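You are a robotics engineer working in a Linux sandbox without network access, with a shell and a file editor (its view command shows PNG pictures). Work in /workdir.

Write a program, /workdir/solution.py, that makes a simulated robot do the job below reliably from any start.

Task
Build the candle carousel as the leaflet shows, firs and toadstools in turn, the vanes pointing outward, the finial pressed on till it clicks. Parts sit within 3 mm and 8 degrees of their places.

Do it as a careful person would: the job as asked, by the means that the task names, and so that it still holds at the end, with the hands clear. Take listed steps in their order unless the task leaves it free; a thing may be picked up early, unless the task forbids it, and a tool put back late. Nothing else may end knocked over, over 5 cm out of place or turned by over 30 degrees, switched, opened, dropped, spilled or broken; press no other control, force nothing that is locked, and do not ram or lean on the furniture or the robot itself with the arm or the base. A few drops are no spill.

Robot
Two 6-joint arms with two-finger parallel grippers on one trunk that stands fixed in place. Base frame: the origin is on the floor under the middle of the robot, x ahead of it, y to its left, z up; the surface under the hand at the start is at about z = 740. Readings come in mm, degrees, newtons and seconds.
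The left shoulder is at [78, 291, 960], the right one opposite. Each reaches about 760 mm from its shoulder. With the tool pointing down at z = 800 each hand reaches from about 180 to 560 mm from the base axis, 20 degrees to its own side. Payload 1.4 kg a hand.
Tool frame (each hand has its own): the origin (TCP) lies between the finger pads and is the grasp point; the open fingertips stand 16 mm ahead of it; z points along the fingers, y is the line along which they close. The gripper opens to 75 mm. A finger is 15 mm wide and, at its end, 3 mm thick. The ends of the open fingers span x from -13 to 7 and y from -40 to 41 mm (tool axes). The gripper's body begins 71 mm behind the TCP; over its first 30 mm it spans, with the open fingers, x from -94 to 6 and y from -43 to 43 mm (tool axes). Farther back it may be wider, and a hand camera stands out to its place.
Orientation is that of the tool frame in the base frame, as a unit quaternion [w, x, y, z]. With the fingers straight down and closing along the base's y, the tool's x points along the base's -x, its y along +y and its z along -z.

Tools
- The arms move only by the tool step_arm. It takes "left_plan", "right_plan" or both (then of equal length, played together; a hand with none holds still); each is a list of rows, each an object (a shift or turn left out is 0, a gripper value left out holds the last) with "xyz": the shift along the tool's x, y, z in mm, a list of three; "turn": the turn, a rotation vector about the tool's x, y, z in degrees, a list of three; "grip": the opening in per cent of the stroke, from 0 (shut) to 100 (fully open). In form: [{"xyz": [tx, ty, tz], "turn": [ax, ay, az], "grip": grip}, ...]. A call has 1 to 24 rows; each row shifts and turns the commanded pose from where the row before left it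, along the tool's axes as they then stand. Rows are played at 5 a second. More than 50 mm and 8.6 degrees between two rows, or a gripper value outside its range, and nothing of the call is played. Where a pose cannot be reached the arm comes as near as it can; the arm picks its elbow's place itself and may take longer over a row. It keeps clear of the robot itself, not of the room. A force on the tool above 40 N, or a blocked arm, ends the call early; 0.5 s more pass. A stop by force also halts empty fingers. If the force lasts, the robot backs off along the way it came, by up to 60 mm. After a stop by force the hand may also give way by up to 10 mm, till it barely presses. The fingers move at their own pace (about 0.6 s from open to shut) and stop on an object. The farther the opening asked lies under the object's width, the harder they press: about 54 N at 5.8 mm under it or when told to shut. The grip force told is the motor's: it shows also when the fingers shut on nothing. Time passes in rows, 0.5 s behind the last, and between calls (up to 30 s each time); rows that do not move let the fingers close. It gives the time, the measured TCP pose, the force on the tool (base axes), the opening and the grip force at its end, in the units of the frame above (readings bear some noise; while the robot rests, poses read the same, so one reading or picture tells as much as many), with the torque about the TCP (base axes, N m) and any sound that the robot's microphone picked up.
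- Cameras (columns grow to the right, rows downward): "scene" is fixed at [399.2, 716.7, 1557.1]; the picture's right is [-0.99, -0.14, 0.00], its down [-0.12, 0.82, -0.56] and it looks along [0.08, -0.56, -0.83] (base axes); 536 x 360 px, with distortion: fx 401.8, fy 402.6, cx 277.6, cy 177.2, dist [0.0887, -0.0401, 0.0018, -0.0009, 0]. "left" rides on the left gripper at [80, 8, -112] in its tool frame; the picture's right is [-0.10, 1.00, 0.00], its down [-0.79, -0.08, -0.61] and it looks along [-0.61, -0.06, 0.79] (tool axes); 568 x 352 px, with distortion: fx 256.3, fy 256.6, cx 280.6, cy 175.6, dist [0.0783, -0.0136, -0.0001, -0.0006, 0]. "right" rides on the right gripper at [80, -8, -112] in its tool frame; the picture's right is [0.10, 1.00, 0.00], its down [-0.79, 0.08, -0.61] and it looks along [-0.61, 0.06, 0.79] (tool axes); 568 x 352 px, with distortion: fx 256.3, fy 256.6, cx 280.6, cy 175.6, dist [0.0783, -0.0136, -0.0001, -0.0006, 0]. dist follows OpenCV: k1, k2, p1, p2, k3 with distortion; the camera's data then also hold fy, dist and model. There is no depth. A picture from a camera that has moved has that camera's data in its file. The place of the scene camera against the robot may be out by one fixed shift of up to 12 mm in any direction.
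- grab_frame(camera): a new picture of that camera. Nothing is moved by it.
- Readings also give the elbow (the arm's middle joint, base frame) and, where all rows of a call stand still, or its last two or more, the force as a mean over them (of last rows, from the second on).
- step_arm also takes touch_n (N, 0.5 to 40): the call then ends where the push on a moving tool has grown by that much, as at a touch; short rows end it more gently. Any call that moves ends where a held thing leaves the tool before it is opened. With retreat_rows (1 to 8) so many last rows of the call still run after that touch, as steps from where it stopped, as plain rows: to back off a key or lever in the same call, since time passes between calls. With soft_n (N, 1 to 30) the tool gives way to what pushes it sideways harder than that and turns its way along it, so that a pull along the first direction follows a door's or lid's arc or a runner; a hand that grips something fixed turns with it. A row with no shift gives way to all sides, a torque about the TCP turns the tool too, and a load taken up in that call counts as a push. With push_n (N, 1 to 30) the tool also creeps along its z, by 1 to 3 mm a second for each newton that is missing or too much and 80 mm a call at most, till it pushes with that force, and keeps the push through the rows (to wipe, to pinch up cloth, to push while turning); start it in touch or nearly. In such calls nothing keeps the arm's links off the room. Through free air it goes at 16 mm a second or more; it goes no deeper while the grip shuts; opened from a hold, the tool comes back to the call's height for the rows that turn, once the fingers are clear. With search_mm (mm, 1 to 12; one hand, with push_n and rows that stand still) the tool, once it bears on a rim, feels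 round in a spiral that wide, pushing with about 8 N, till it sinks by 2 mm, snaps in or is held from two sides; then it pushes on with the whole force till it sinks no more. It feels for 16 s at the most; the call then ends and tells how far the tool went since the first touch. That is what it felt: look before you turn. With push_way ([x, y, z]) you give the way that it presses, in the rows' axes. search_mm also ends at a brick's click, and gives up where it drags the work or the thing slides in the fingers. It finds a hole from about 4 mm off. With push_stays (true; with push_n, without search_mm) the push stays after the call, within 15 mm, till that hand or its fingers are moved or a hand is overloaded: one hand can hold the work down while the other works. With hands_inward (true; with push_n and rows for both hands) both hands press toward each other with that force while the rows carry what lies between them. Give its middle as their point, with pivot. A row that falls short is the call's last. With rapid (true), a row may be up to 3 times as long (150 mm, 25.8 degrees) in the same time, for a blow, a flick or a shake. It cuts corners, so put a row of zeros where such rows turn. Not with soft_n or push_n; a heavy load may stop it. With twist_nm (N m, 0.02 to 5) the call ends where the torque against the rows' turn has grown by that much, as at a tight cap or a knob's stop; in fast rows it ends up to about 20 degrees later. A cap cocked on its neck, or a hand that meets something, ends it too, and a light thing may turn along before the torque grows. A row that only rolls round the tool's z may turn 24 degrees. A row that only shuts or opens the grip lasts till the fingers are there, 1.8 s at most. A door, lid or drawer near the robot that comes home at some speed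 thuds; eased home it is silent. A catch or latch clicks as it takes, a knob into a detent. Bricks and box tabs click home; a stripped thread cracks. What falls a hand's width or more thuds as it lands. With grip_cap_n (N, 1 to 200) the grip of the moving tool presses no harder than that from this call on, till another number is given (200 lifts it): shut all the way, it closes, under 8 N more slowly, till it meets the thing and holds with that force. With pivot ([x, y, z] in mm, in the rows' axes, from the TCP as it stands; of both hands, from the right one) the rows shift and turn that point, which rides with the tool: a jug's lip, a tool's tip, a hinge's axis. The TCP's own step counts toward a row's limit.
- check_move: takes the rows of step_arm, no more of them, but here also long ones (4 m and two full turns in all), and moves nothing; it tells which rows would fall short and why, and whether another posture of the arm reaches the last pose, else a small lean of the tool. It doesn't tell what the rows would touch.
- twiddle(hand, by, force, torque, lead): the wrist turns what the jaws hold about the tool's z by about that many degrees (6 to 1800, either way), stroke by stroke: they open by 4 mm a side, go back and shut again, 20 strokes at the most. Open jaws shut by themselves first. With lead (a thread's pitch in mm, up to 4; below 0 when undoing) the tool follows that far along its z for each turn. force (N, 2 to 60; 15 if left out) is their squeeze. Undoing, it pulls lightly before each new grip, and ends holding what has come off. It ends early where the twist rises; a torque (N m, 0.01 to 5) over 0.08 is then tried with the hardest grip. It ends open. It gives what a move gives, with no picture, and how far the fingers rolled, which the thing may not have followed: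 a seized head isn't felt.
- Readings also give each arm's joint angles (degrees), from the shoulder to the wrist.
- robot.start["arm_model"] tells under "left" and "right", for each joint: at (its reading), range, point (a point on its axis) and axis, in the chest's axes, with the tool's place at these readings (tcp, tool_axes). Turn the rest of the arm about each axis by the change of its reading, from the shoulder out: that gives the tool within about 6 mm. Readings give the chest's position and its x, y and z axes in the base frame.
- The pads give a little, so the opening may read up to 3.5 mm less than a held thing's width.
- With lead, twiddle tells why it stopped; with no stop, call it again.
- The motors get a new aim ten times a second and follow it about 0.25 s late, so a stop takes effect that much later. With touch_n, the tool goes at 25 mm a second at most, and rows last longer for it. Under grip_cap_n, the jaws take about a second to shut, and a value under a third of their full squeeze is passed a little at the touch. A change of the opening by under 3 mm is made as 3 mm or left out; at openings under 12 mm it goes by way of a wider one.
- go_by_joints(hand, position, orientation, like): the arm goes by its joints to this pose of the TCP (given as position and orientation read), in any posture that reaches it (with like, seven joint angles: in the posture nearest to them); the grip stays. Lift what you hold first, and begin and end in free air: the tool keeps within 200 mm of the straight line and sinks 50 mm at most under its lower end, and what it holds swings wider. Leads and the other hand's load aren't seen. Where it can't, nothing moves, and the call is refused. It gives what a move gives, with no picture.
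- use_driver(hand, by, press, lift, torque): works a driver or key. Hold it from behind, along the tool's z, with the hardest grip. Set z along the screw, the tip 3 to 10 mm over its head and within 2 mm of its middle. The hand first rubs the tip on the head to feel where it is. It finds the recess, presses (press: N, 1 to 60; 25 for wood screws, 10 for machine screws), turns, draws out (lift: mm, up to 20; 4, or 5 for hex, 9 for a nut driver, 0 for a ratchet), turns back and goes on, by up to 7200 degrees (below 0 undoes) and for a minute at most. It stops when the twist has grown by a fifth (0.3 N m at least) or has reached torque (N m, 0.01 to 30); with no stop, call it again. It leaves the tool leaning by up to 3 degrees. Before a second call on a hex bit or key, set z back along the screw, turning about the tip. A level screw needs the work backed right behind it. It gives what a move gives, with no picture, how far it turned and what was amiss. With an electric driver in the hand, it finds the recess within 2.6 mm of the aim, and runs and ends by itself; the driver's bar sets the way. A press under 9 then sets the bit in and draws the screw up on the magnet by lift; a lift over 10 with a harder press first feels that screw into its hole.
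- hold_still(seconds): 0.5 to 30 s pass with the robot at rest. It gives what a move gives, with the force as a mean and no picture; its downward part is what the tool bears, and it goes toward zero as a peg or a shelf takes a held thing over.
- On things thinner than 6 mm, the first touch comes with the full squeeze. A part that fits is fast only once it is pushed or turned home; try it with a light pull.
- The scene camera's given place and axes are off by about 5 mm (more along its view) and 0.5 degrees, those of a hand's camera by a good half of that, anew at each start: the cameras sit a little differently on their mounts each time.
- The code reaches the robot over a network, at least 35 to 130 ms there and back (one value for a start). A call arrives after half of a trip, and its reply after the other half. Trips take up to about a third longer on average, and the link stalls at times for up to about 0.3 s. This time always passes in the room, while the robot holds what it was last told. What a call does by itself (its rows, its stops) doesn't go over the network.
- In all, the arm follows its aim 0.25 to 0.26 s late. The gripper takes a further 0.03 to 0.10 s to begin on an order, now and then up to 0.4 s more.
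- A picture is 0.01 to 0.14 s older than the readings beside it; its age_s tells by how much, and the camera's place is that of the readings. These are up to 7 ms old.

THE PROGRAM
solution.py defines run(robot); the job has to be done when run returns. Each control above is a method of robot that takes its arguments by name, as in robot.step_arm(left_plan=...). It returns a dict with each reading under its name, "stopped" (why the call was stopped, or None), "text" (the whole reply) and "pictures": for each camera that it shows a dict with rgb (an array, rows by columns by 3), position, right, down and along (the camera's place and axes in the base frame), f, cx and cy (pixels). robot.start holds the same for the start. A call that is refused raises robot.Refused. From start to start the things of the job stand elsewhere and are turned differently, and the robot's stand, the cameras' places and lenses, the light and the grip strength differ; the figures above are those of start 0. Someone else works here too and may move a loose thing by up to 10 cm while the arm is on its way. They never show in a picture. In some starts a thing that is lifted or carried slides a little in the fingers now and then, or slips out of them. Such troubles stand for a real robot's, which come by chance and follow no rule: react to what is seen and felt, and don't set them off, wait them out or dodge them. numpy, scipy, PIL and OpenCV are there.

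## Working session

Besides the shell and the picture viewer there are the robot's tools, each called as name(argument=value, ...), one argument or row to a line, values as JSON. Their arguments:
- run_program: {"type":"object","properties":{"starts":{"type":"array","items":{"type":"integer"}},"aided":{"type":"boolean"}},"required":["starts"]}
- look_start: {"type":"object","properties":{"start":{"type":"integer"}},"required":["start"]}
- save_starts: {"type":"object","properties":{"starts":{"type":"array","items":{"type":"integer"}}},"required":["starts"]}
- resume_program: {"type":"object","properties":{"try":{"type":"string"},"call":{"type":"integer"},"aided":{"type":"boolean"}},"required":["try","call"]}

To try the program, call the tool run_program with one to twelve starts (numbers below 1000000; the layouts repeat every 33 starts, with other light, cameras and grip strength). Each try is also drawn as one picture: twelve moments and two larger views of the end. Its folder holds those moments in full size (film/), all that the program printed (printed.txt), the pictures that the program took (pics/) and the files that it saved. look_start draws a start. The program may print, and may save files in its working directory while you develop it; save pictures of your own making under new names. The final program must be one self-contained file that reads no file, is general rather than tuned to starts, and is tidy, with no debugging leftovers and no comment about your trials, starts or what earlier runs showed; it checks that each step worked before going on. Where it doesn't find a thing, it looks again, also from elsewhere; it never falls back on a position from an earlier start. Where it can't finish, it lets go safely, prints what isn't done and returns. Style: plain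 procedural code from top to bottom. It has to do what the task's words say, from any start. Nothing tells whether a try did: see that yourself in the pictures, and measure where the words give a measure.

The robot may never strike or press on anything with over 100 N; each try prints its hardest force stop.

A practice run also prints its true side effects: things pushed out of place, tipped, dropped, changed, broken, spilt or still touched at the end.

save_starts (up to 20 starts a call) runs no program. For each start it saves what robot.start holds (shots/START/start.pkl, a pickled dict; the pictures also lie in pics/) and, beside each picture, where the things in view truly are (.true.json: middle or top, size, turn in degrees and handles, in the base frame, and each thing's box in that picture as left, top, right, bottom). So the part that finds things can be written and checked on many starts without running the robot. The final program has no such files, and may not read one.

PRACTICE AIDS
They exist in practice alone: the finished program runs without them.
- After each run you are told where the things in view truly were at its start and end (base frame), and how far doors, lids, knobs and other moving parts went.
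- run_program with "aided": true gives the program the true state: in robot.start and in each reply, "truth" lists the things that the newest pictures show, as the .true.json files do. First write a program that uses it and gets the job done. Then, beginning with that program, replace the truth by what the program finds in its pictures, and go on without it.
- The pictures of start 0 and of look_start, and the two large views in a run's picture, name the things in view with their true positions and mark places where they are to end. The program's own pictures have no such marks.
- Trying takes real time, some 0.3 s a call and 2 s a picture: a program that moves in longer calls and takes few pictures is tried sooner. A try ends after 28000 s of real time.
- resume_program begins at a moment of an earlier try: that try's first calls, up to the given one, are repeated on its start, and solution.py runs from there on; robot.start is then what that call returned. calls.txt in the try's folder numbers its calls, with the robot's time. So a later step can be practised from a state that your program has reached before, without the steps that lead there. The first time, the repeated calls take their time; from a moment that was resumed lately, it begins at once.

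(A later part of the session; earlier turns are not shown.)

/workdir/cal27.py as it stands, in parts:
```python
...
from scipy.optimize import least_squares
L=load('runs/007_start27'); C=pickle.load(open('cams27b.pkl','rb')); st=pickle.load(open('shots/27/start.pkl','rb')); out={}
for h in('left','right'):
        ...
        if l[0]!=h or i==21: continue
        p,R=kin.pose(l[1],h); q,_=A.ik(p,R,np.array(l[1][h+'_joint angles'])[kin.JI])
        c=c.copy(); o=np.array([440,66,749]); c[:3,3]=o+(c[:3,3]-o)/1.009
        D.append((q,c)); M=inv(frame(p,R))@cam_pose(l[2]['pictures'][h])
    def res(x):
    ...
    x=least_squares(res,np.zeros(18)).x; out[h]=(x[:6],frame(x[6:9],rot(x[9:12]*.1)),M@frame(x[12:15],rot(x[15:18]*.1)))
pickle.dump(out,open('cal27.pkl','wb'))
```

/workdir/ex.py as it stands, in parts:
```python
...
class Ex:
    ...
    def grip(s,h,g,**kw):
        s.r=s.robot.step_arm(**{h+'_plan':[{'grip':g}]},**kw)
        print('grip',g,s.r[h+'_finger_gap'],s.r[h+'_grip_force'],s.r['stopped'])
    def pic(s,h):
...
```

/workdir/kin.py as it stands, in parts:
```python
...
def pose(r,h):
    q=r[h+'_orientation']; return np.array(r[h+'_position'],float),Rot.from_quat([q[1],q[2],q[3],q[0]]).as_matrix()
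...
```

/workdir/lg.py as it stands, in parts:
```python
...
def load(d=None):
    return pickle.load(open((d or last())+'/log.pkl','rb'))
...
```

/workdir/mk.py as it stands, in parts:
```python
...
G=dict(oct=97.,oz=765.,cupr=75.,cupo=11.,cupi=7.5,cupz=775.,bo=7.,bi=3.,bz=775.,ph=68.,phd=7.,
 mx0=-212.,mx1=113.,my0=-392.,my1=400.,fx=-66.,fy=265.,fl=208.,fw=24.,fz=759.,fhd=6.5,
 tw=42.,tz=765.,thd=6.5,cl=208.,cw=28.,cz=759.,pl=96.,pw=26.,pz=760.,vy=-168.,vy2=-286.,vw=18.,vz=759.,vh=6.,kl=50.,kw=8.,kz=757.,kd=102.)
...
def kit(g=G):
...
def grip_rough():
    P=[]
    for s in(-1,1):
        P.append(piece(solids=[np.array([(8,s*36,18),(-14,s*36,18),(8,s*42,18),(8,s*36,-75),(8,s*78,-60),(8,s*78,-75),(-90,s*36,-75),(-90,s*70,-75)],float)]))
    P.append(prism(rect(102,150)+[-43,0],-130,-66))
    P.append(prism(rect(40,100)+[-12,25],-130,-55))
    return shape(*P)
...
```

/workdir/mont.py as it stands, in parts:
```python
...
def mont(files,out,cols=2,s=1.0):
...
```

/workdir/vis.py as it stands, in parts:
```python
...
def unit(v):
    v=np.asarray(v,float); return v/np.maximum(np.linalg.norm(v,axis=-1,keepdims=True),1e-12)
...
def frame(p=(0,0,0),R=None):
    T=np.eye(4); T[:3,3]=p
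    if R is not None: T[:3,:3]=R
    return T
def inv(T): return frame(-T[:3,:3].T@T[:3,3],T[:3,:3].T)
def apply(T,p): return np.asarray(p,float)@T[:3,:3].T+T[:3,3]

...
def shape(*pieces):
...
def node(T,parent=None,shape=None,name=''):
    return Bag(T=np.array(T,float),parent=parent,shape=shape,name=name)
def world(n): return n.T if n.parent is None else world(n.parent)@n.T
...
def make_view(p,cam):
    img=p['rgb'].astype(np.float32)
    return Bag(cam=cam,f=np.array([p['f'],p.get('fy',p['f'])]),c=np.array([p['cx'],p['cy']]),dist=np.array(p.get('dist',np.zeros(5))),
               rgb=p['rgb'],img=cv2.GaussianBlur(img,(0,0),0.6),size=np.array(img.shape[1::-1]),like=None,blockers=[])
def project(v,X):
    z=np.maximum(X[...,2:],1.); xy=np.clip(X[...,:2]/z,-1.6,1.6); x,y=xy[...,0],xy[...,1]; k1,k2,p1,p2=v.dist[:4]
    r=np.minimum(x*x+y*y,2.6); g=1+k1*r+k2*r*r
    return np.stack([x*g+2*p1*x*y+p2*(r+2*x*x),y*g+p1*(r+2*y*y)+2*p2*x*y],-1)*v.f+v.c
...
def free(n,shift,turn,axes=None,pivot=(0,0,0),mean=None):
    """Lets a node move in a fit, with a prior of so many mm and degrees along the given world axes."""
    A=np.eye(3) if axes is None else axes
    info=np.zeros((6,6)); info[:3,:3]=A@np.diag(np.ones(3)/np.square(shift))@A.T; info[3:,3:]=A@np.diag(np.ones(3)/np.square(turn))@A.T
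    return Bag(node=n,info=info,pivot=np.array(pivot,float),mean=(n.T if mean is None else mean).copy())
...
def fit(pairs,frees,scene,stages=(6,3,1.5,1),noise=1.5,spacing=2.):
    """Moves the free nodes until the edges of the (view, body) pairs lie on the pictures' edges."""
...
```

View /workdir/v/a.png

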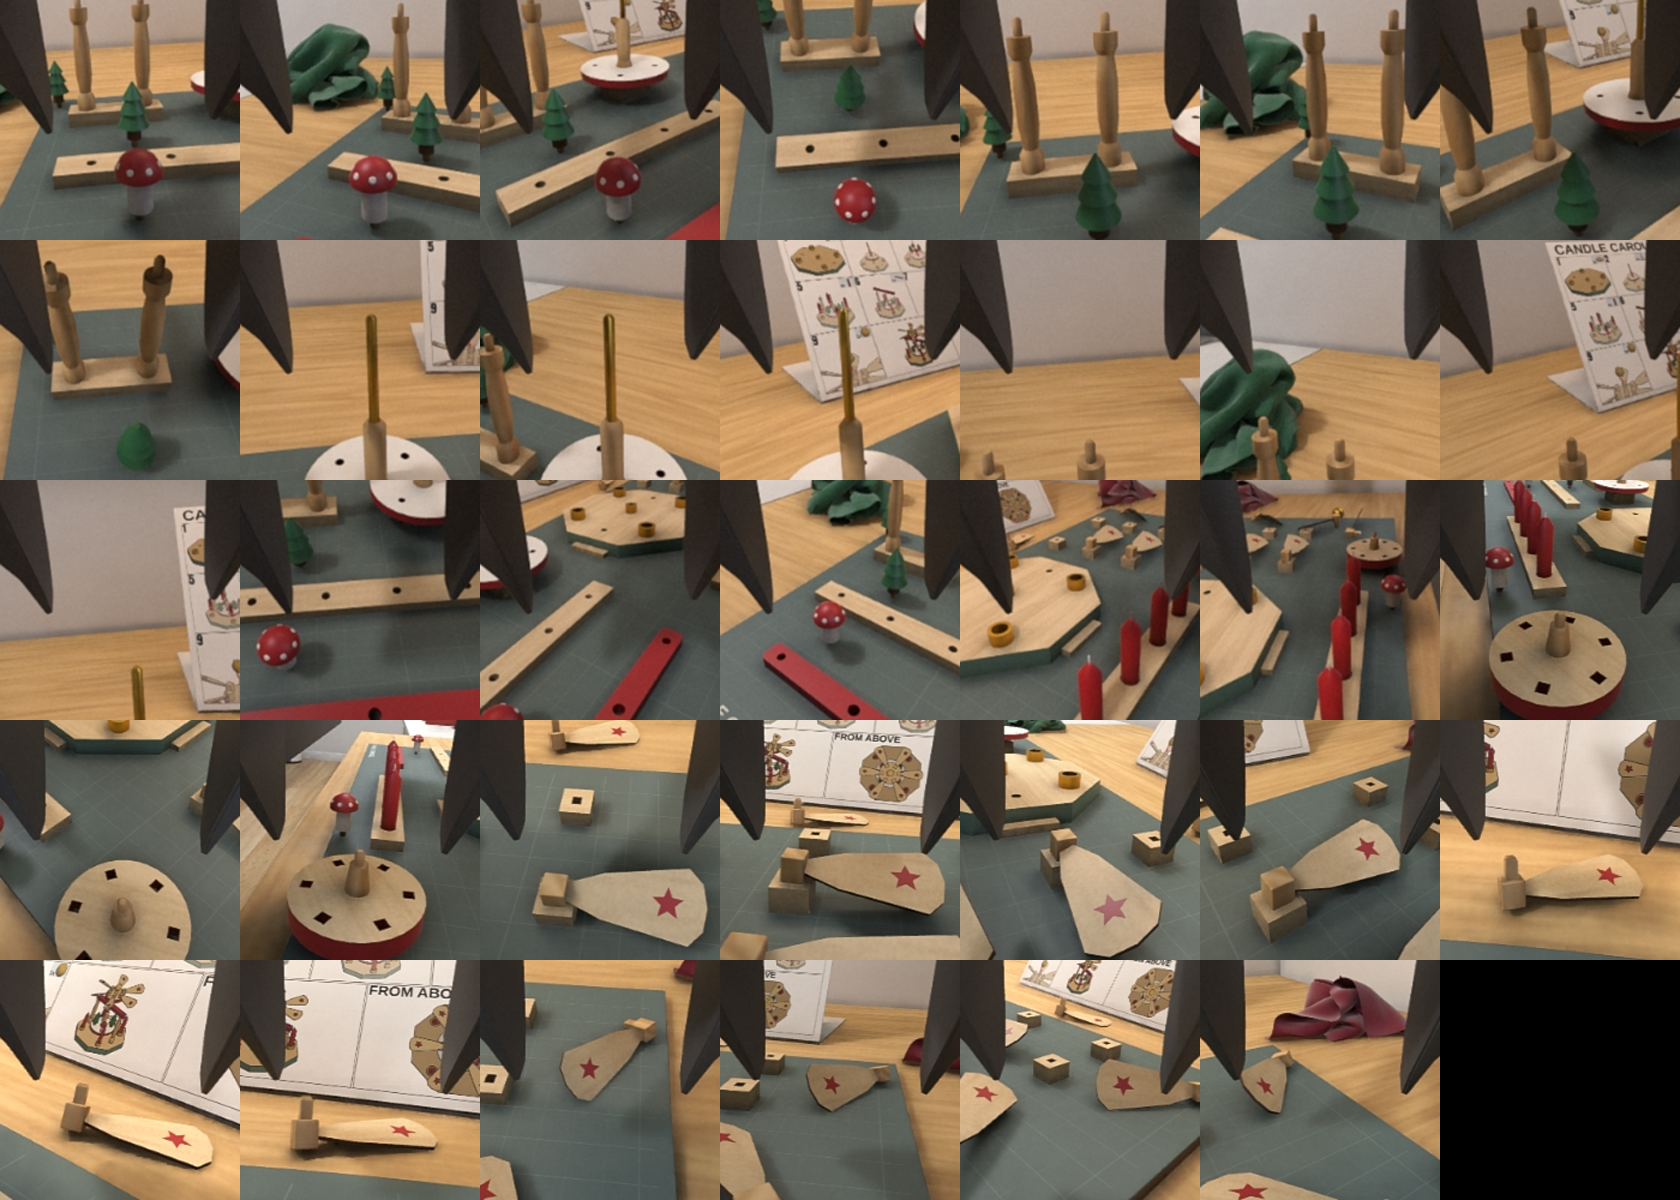

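```bash
cd /workdir; cat > ds.py <<'EOF'
from mk import *; from lg import *; from ba import *; import kin,time
np.set_printoptions(precision=2,suppress=True,linewidth=170)
CAL=pickle.load(open('cal27.pkl','rb')); st=pickle.load(open('shots/27/start.pkl','rb')); ARM={h:kin.Arm(st,h) for h in CAL}; gr=grip_rough()
def views(d):
    V=[]
    for l in load(d):
        h=l[0]; p=l[2]['pictures'][h]; A=ARM[h]; dq,Bs,M=CAL[h]
        q,_=A.ik(*kin.pose(l[1],h),np.array(l[1][h+'_joint angles'])[kin.JI])
        v=make_view(p,node(Bs@frame(*A.fk(q+dq))@M)); v.h=h; v.pred=v.cam.T.copy(); v.q=q; v.gap=l[1][h+'_finger_gap']; v.r=l[1]
        b=node(inv(M),v.cam,gr); b.grow=2; v.blockers=[b]; V.append(v)
    return V
def ortho(v,T,x0,x1,y0,y1,s=8,grid=10,gain=1.3):
    xs,ys=np.meshgrid(np.arange(x0,x1,1/s),np.arange(y1,y0,-1/s))
    uv=project(v,apply(inv(world(v.cam))@T,np.stack([xs,ys,0*xs],-1)))
    im=cv2.remap(cv2.cvtColor(v.rgb,cv2.COLOR_RGB2BGR),uv.astype(np.float32),None,cv2.INTER_CUBIC); im=np.clip(im*gain,0,255).astype(np.uint8)
    for x in range(int(np.ceil(x0/grid))*grid,int(x1),grid):
        for y in range(int(np.ceil(y0/grid))*grid,int(y1),grid):
            cv2.drawMarker(im,(int((x-x0)*s),int((y1-y)*s)),(255,255,0),0,5)
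            if x==int(np.ceil(x0/grid))*grid: cv2.putText(im,str(y),(1,int((y1-y)*s)-3),0,.35,(0,255,255))
        cv2.putText(im,str(x),(int((x-x0)*s),im.shape[0]-3),0,.35,(0,255,255))
    return im
def facing(v,p):
    d=np.array(p,float)-world(v.cam)[:3,3]; d[2]=0; d=unit(d); return frame(p,np.c_[np.cross(d,[0,0,1]),[0,0,1],-d])
def row(ims,out='v/a.png'):
    h=max(i.shape[0] for i in ims); im=np.hstack([np.pad(i,((h-i.shape[0],0),(0,4),(0,0))) for i in ims])
    if out: cv2.imwrite(out,im)
    return im
EOF
cat > t4.py <<'EOF'
from ds import *
for k in G:
    if k in('oz','cupz','bz','fz','tz','cz','pz','vz','kz'): G[k]=749+(G[k]-749)/1.009
    else: G[k]/=1.009
G['fx']=-66;G['fy']=265
K=node(frame((440,66,0)),shape=kit()); V=views('runs/010_start27')
for v in V[:34]:
    r=fit([(v,K)],[free(v.cam,1.5,.4)],[K],stages=(3,2,1.5,1))
print(np.array([np.r_[v.cam.T[:3,3]-v.pred[:3,3]] for v in V[:34:3]]).T)
pickle.dump([v.cam.T for v in V],open('cams10.pkl','wb'))
a=row([ortho(V[1],facing(V[1],(328,385,749)),-18,18,-5,45,10),ortho(V[5],facing(V[5],(413,379,749)),-18,18,-5,58,10),ortho(V[19],facing(V[19],(274,141,749)),-14,14,-5,68,9),ortho(V[20],facing(V[20],(257,-123,749)),-42,42,-5,58,8)],None)
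b=row([ortho(V[5],facing(V[5],(474,419,749)),-15,15,-5,125,5),ortho(V[12],facing(V[12],(474,363,749)),-15,15,90,125,12),ortho(V[2],facing(V[2],(474,266,749)),-55,55,-5,95,5),ortho(V[9],facing(V[9],(474,266,749)),-15,15,25,155,5),ortho(V[22],facing(V[22],(234,-15,749)),-18,18,-5,45,10)],None)
w=max(a.shape[1],b.shape[1]); cv2.imwrite('v/a.png',np.vstack([np.pad(x,((0,4),(0,w-x.shape[1]),(0,0))) for x in(a,b)]))
EOF
python3 t4.py
```

```text
[[-0.46 -4.4  -1.72 -0.1  -0.06 -1.58 -3.08 -0.63  2.4  -0.67 -1.08  0.59]
 [-1.2  -0.73 -1.52  1.96  0.34 -0.75 -0.96  0.87  1.83  0.    1.09 -1.41]
 [-1.86 -1.   -0.84 -0.17  0.24 -1.11  2.02 -1.58 -0.05 -0.47 -0.52  0.92]]
```

View /workdir/v/a.png

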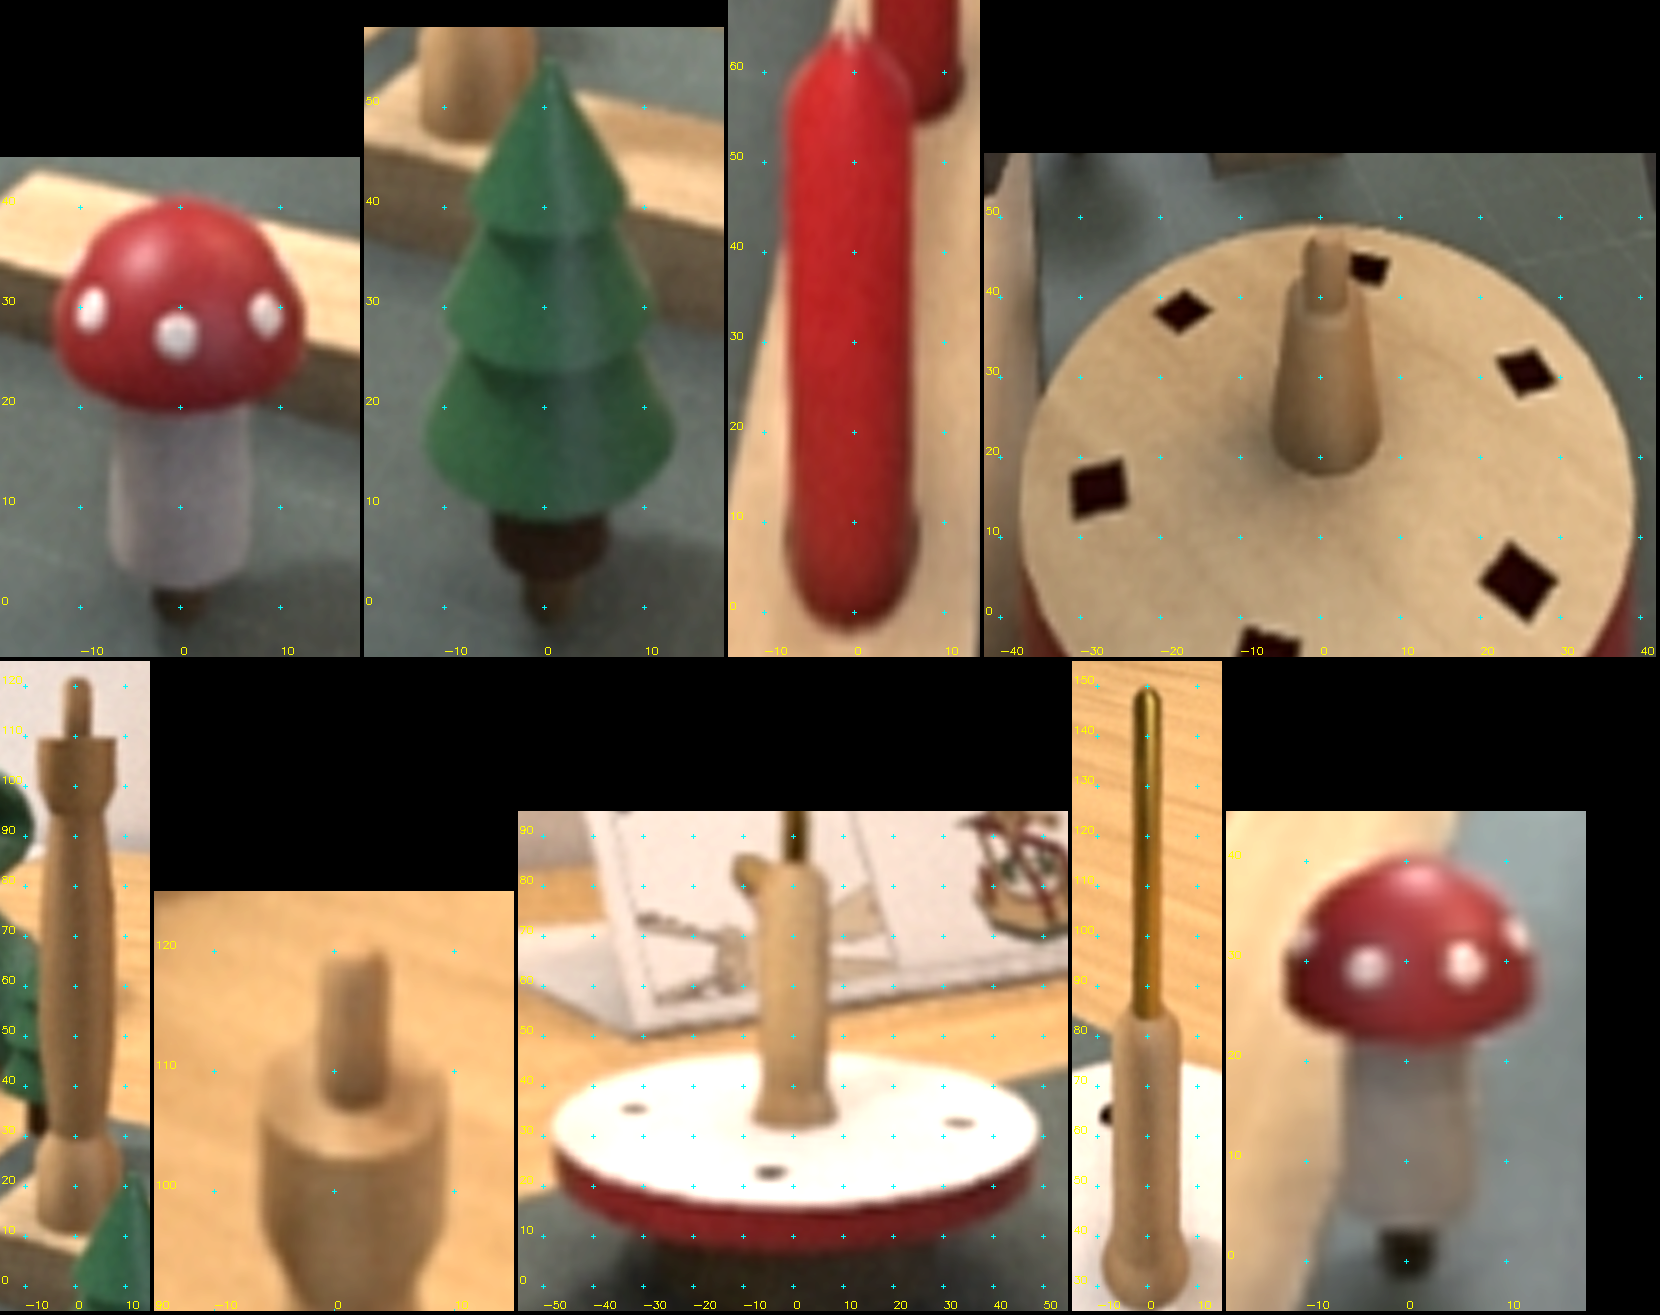

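```bash
cd /workdir; cat > t5.py <<'EOF'
from ds import *
V=views('runs/010_start27')
for v,c in zip(V,pickle.load(open('cams10.pkl','rb'))): v.cam.T=c
T=frame((440,-100,768),rot([0,0,-90])@rot([-25,0,0])); T2=frame((440,-100,768),rot([0,0,-90])@rot([25,0,0]))
a=row([ortho(V[23],T2,-15,82,-25,25,8),ortho(V[25],T2,-15,82,-25,25,8)],None)
b=row([ortho(V[24],frame((434.5,-100,749),np.c_[[0,-1,0],[0,0,1],[-1,0,0]]),-15,82,-3,40,8),ortho(V[29],facing(V[29],(590,-95,740)),-50,50,-5,40,8)],None)
c=row([cv2.resize(cv2.cvtColor(V[i].rgb[::-1,::-1][y:y+200,x:x+260],cv2.COLOR_RGB2BGR),None,fx=1.55,fy=1.55,interpolation=cv2.INTER_CUBIC) for i,x,y in((39,150,130),(41,150,130),(43,150,130),(47,150,130))],None)
w=max(x.shape[1] for x in(a,b,c)); cv2.imwrite('v/a.png',np.vstack([np.pad(x,((0,4),(0,w-x.shape[1]),(0,0))) for x in(a,b,c)]))
mont([np.clip(im(l)[::-1,::-1]*1.5,0,255).astype(np.uint8) for l in [load('runs/010_start27')[i] for i in(35,36,37,39,45,51)]],'v/b.png',3,1)
EOF
python3 t5.py
```

```text
(no output)
```

View /workdir/v/a.png

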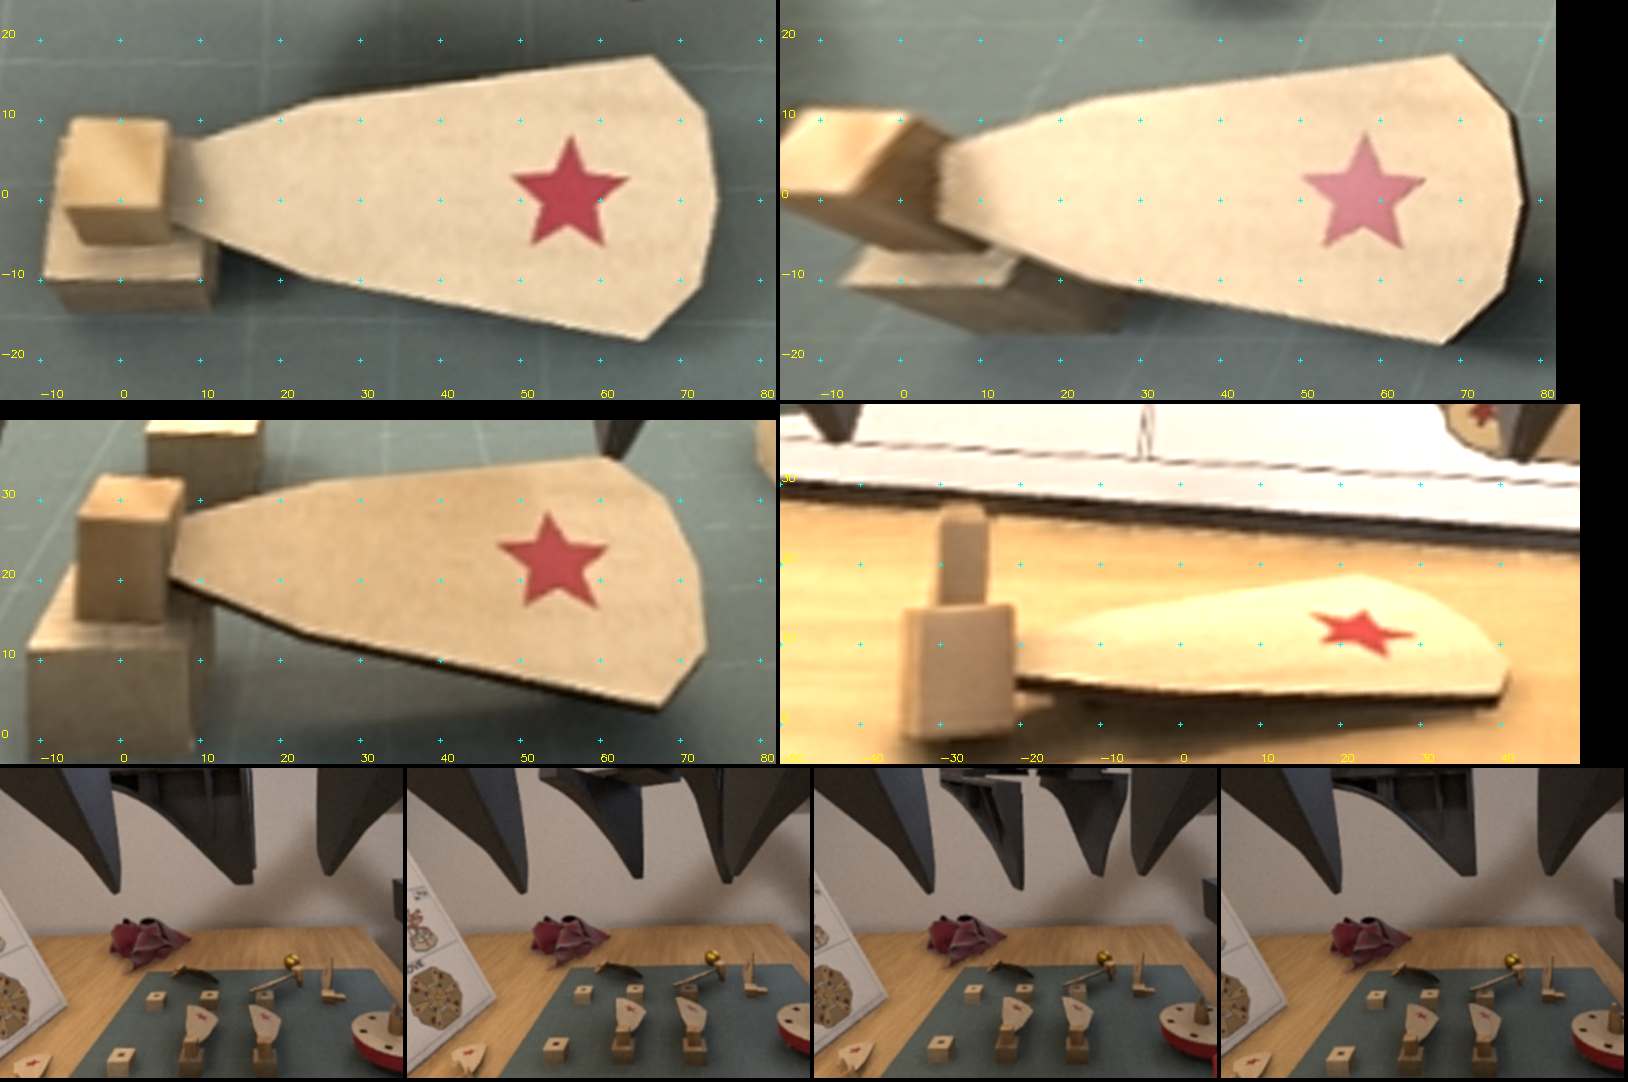

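View /workdir/v/b.png

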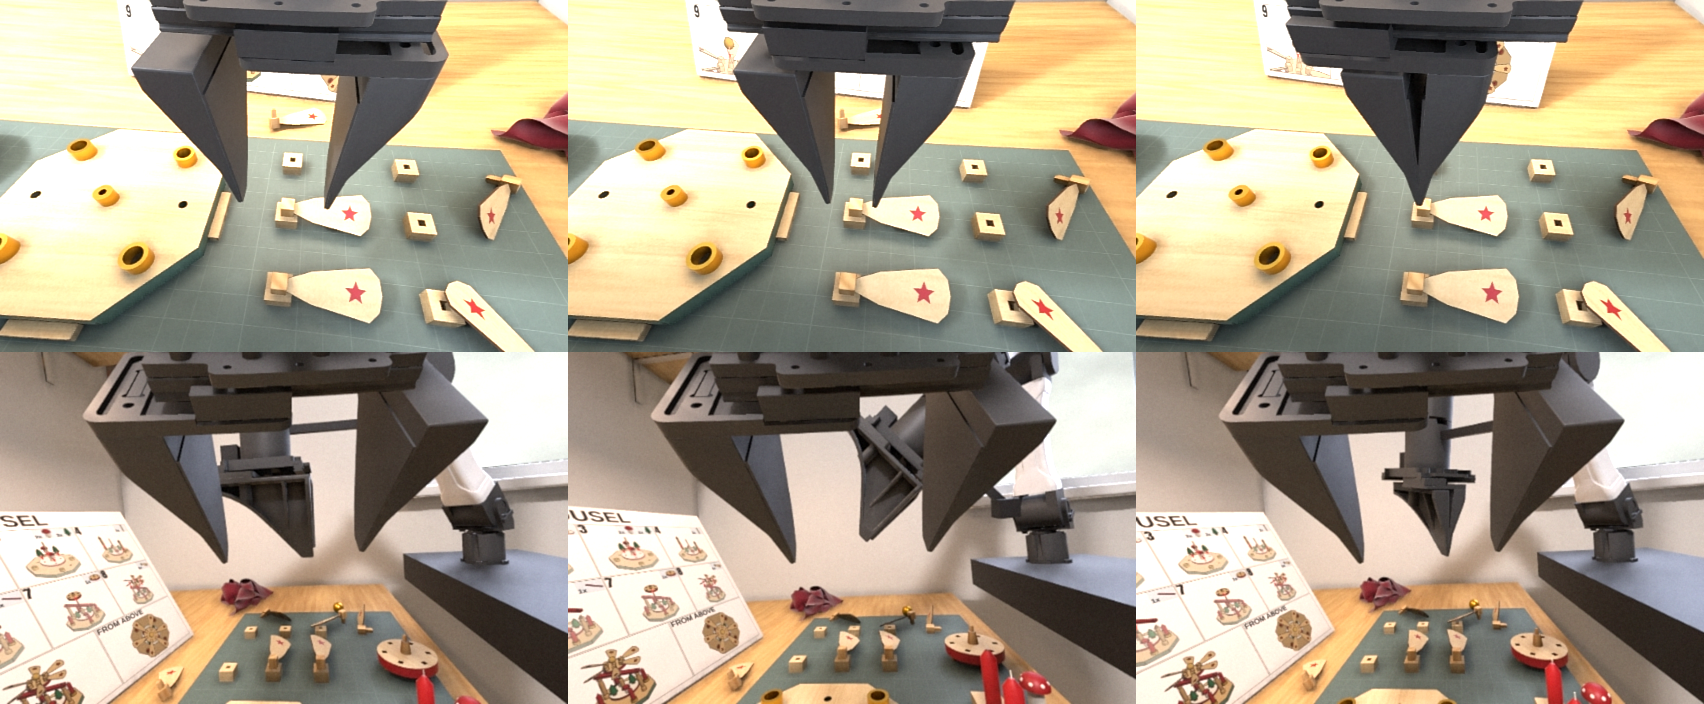

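```bash
cd /workdir; cat > t6.py <<'EOF'
from ds import *
V=views('runs/010_start27'); M=CAL['right'][2]
nom=frame((80,-8,-112),M[:3,:3])
def tool(i): return V[i].cam.T@inv(M)
S=np.c_[[1,0,0],[0,0,-1],[0,1,0]]; F=np.c_[[0,1,0],[0,0,-1],[-1,0,0]]
print(M)
a=row([ortho(V[47],tool(46)@frame((0,0,0),S),-110,60,-30,150,4,gain=2.2),ortho(V[53],tool(52)@frame((0,0,0),S),-110,110,-30,150,4,gain=2.2)],None)
b=row([ortho(V[43],tool(42)@frame((0,0,0),F),-90,90,-30,130,4,gain=2.2),ortho(V[34],tool(34)@frame((6,0,0),F),-90,90,-30,130,4,gain=2.2)],None)
w=max(x.shape[1] for x in(a,b)); cv2.imwrite('v/a.png',np.vstack([np.pad(x,((0,4),(0,w-x.shape[1]),(0,0))) for x in(a,b)]))
EOF
python3 t6.py
```

```text
[[   0.1    -0.78   -0.61   81.49]
 [   1.      0.08    0.06   -9.45]
 [  -0.     -0.62    0.79 -110.59]
 [   0.      0.      0.      1.  ]]
```

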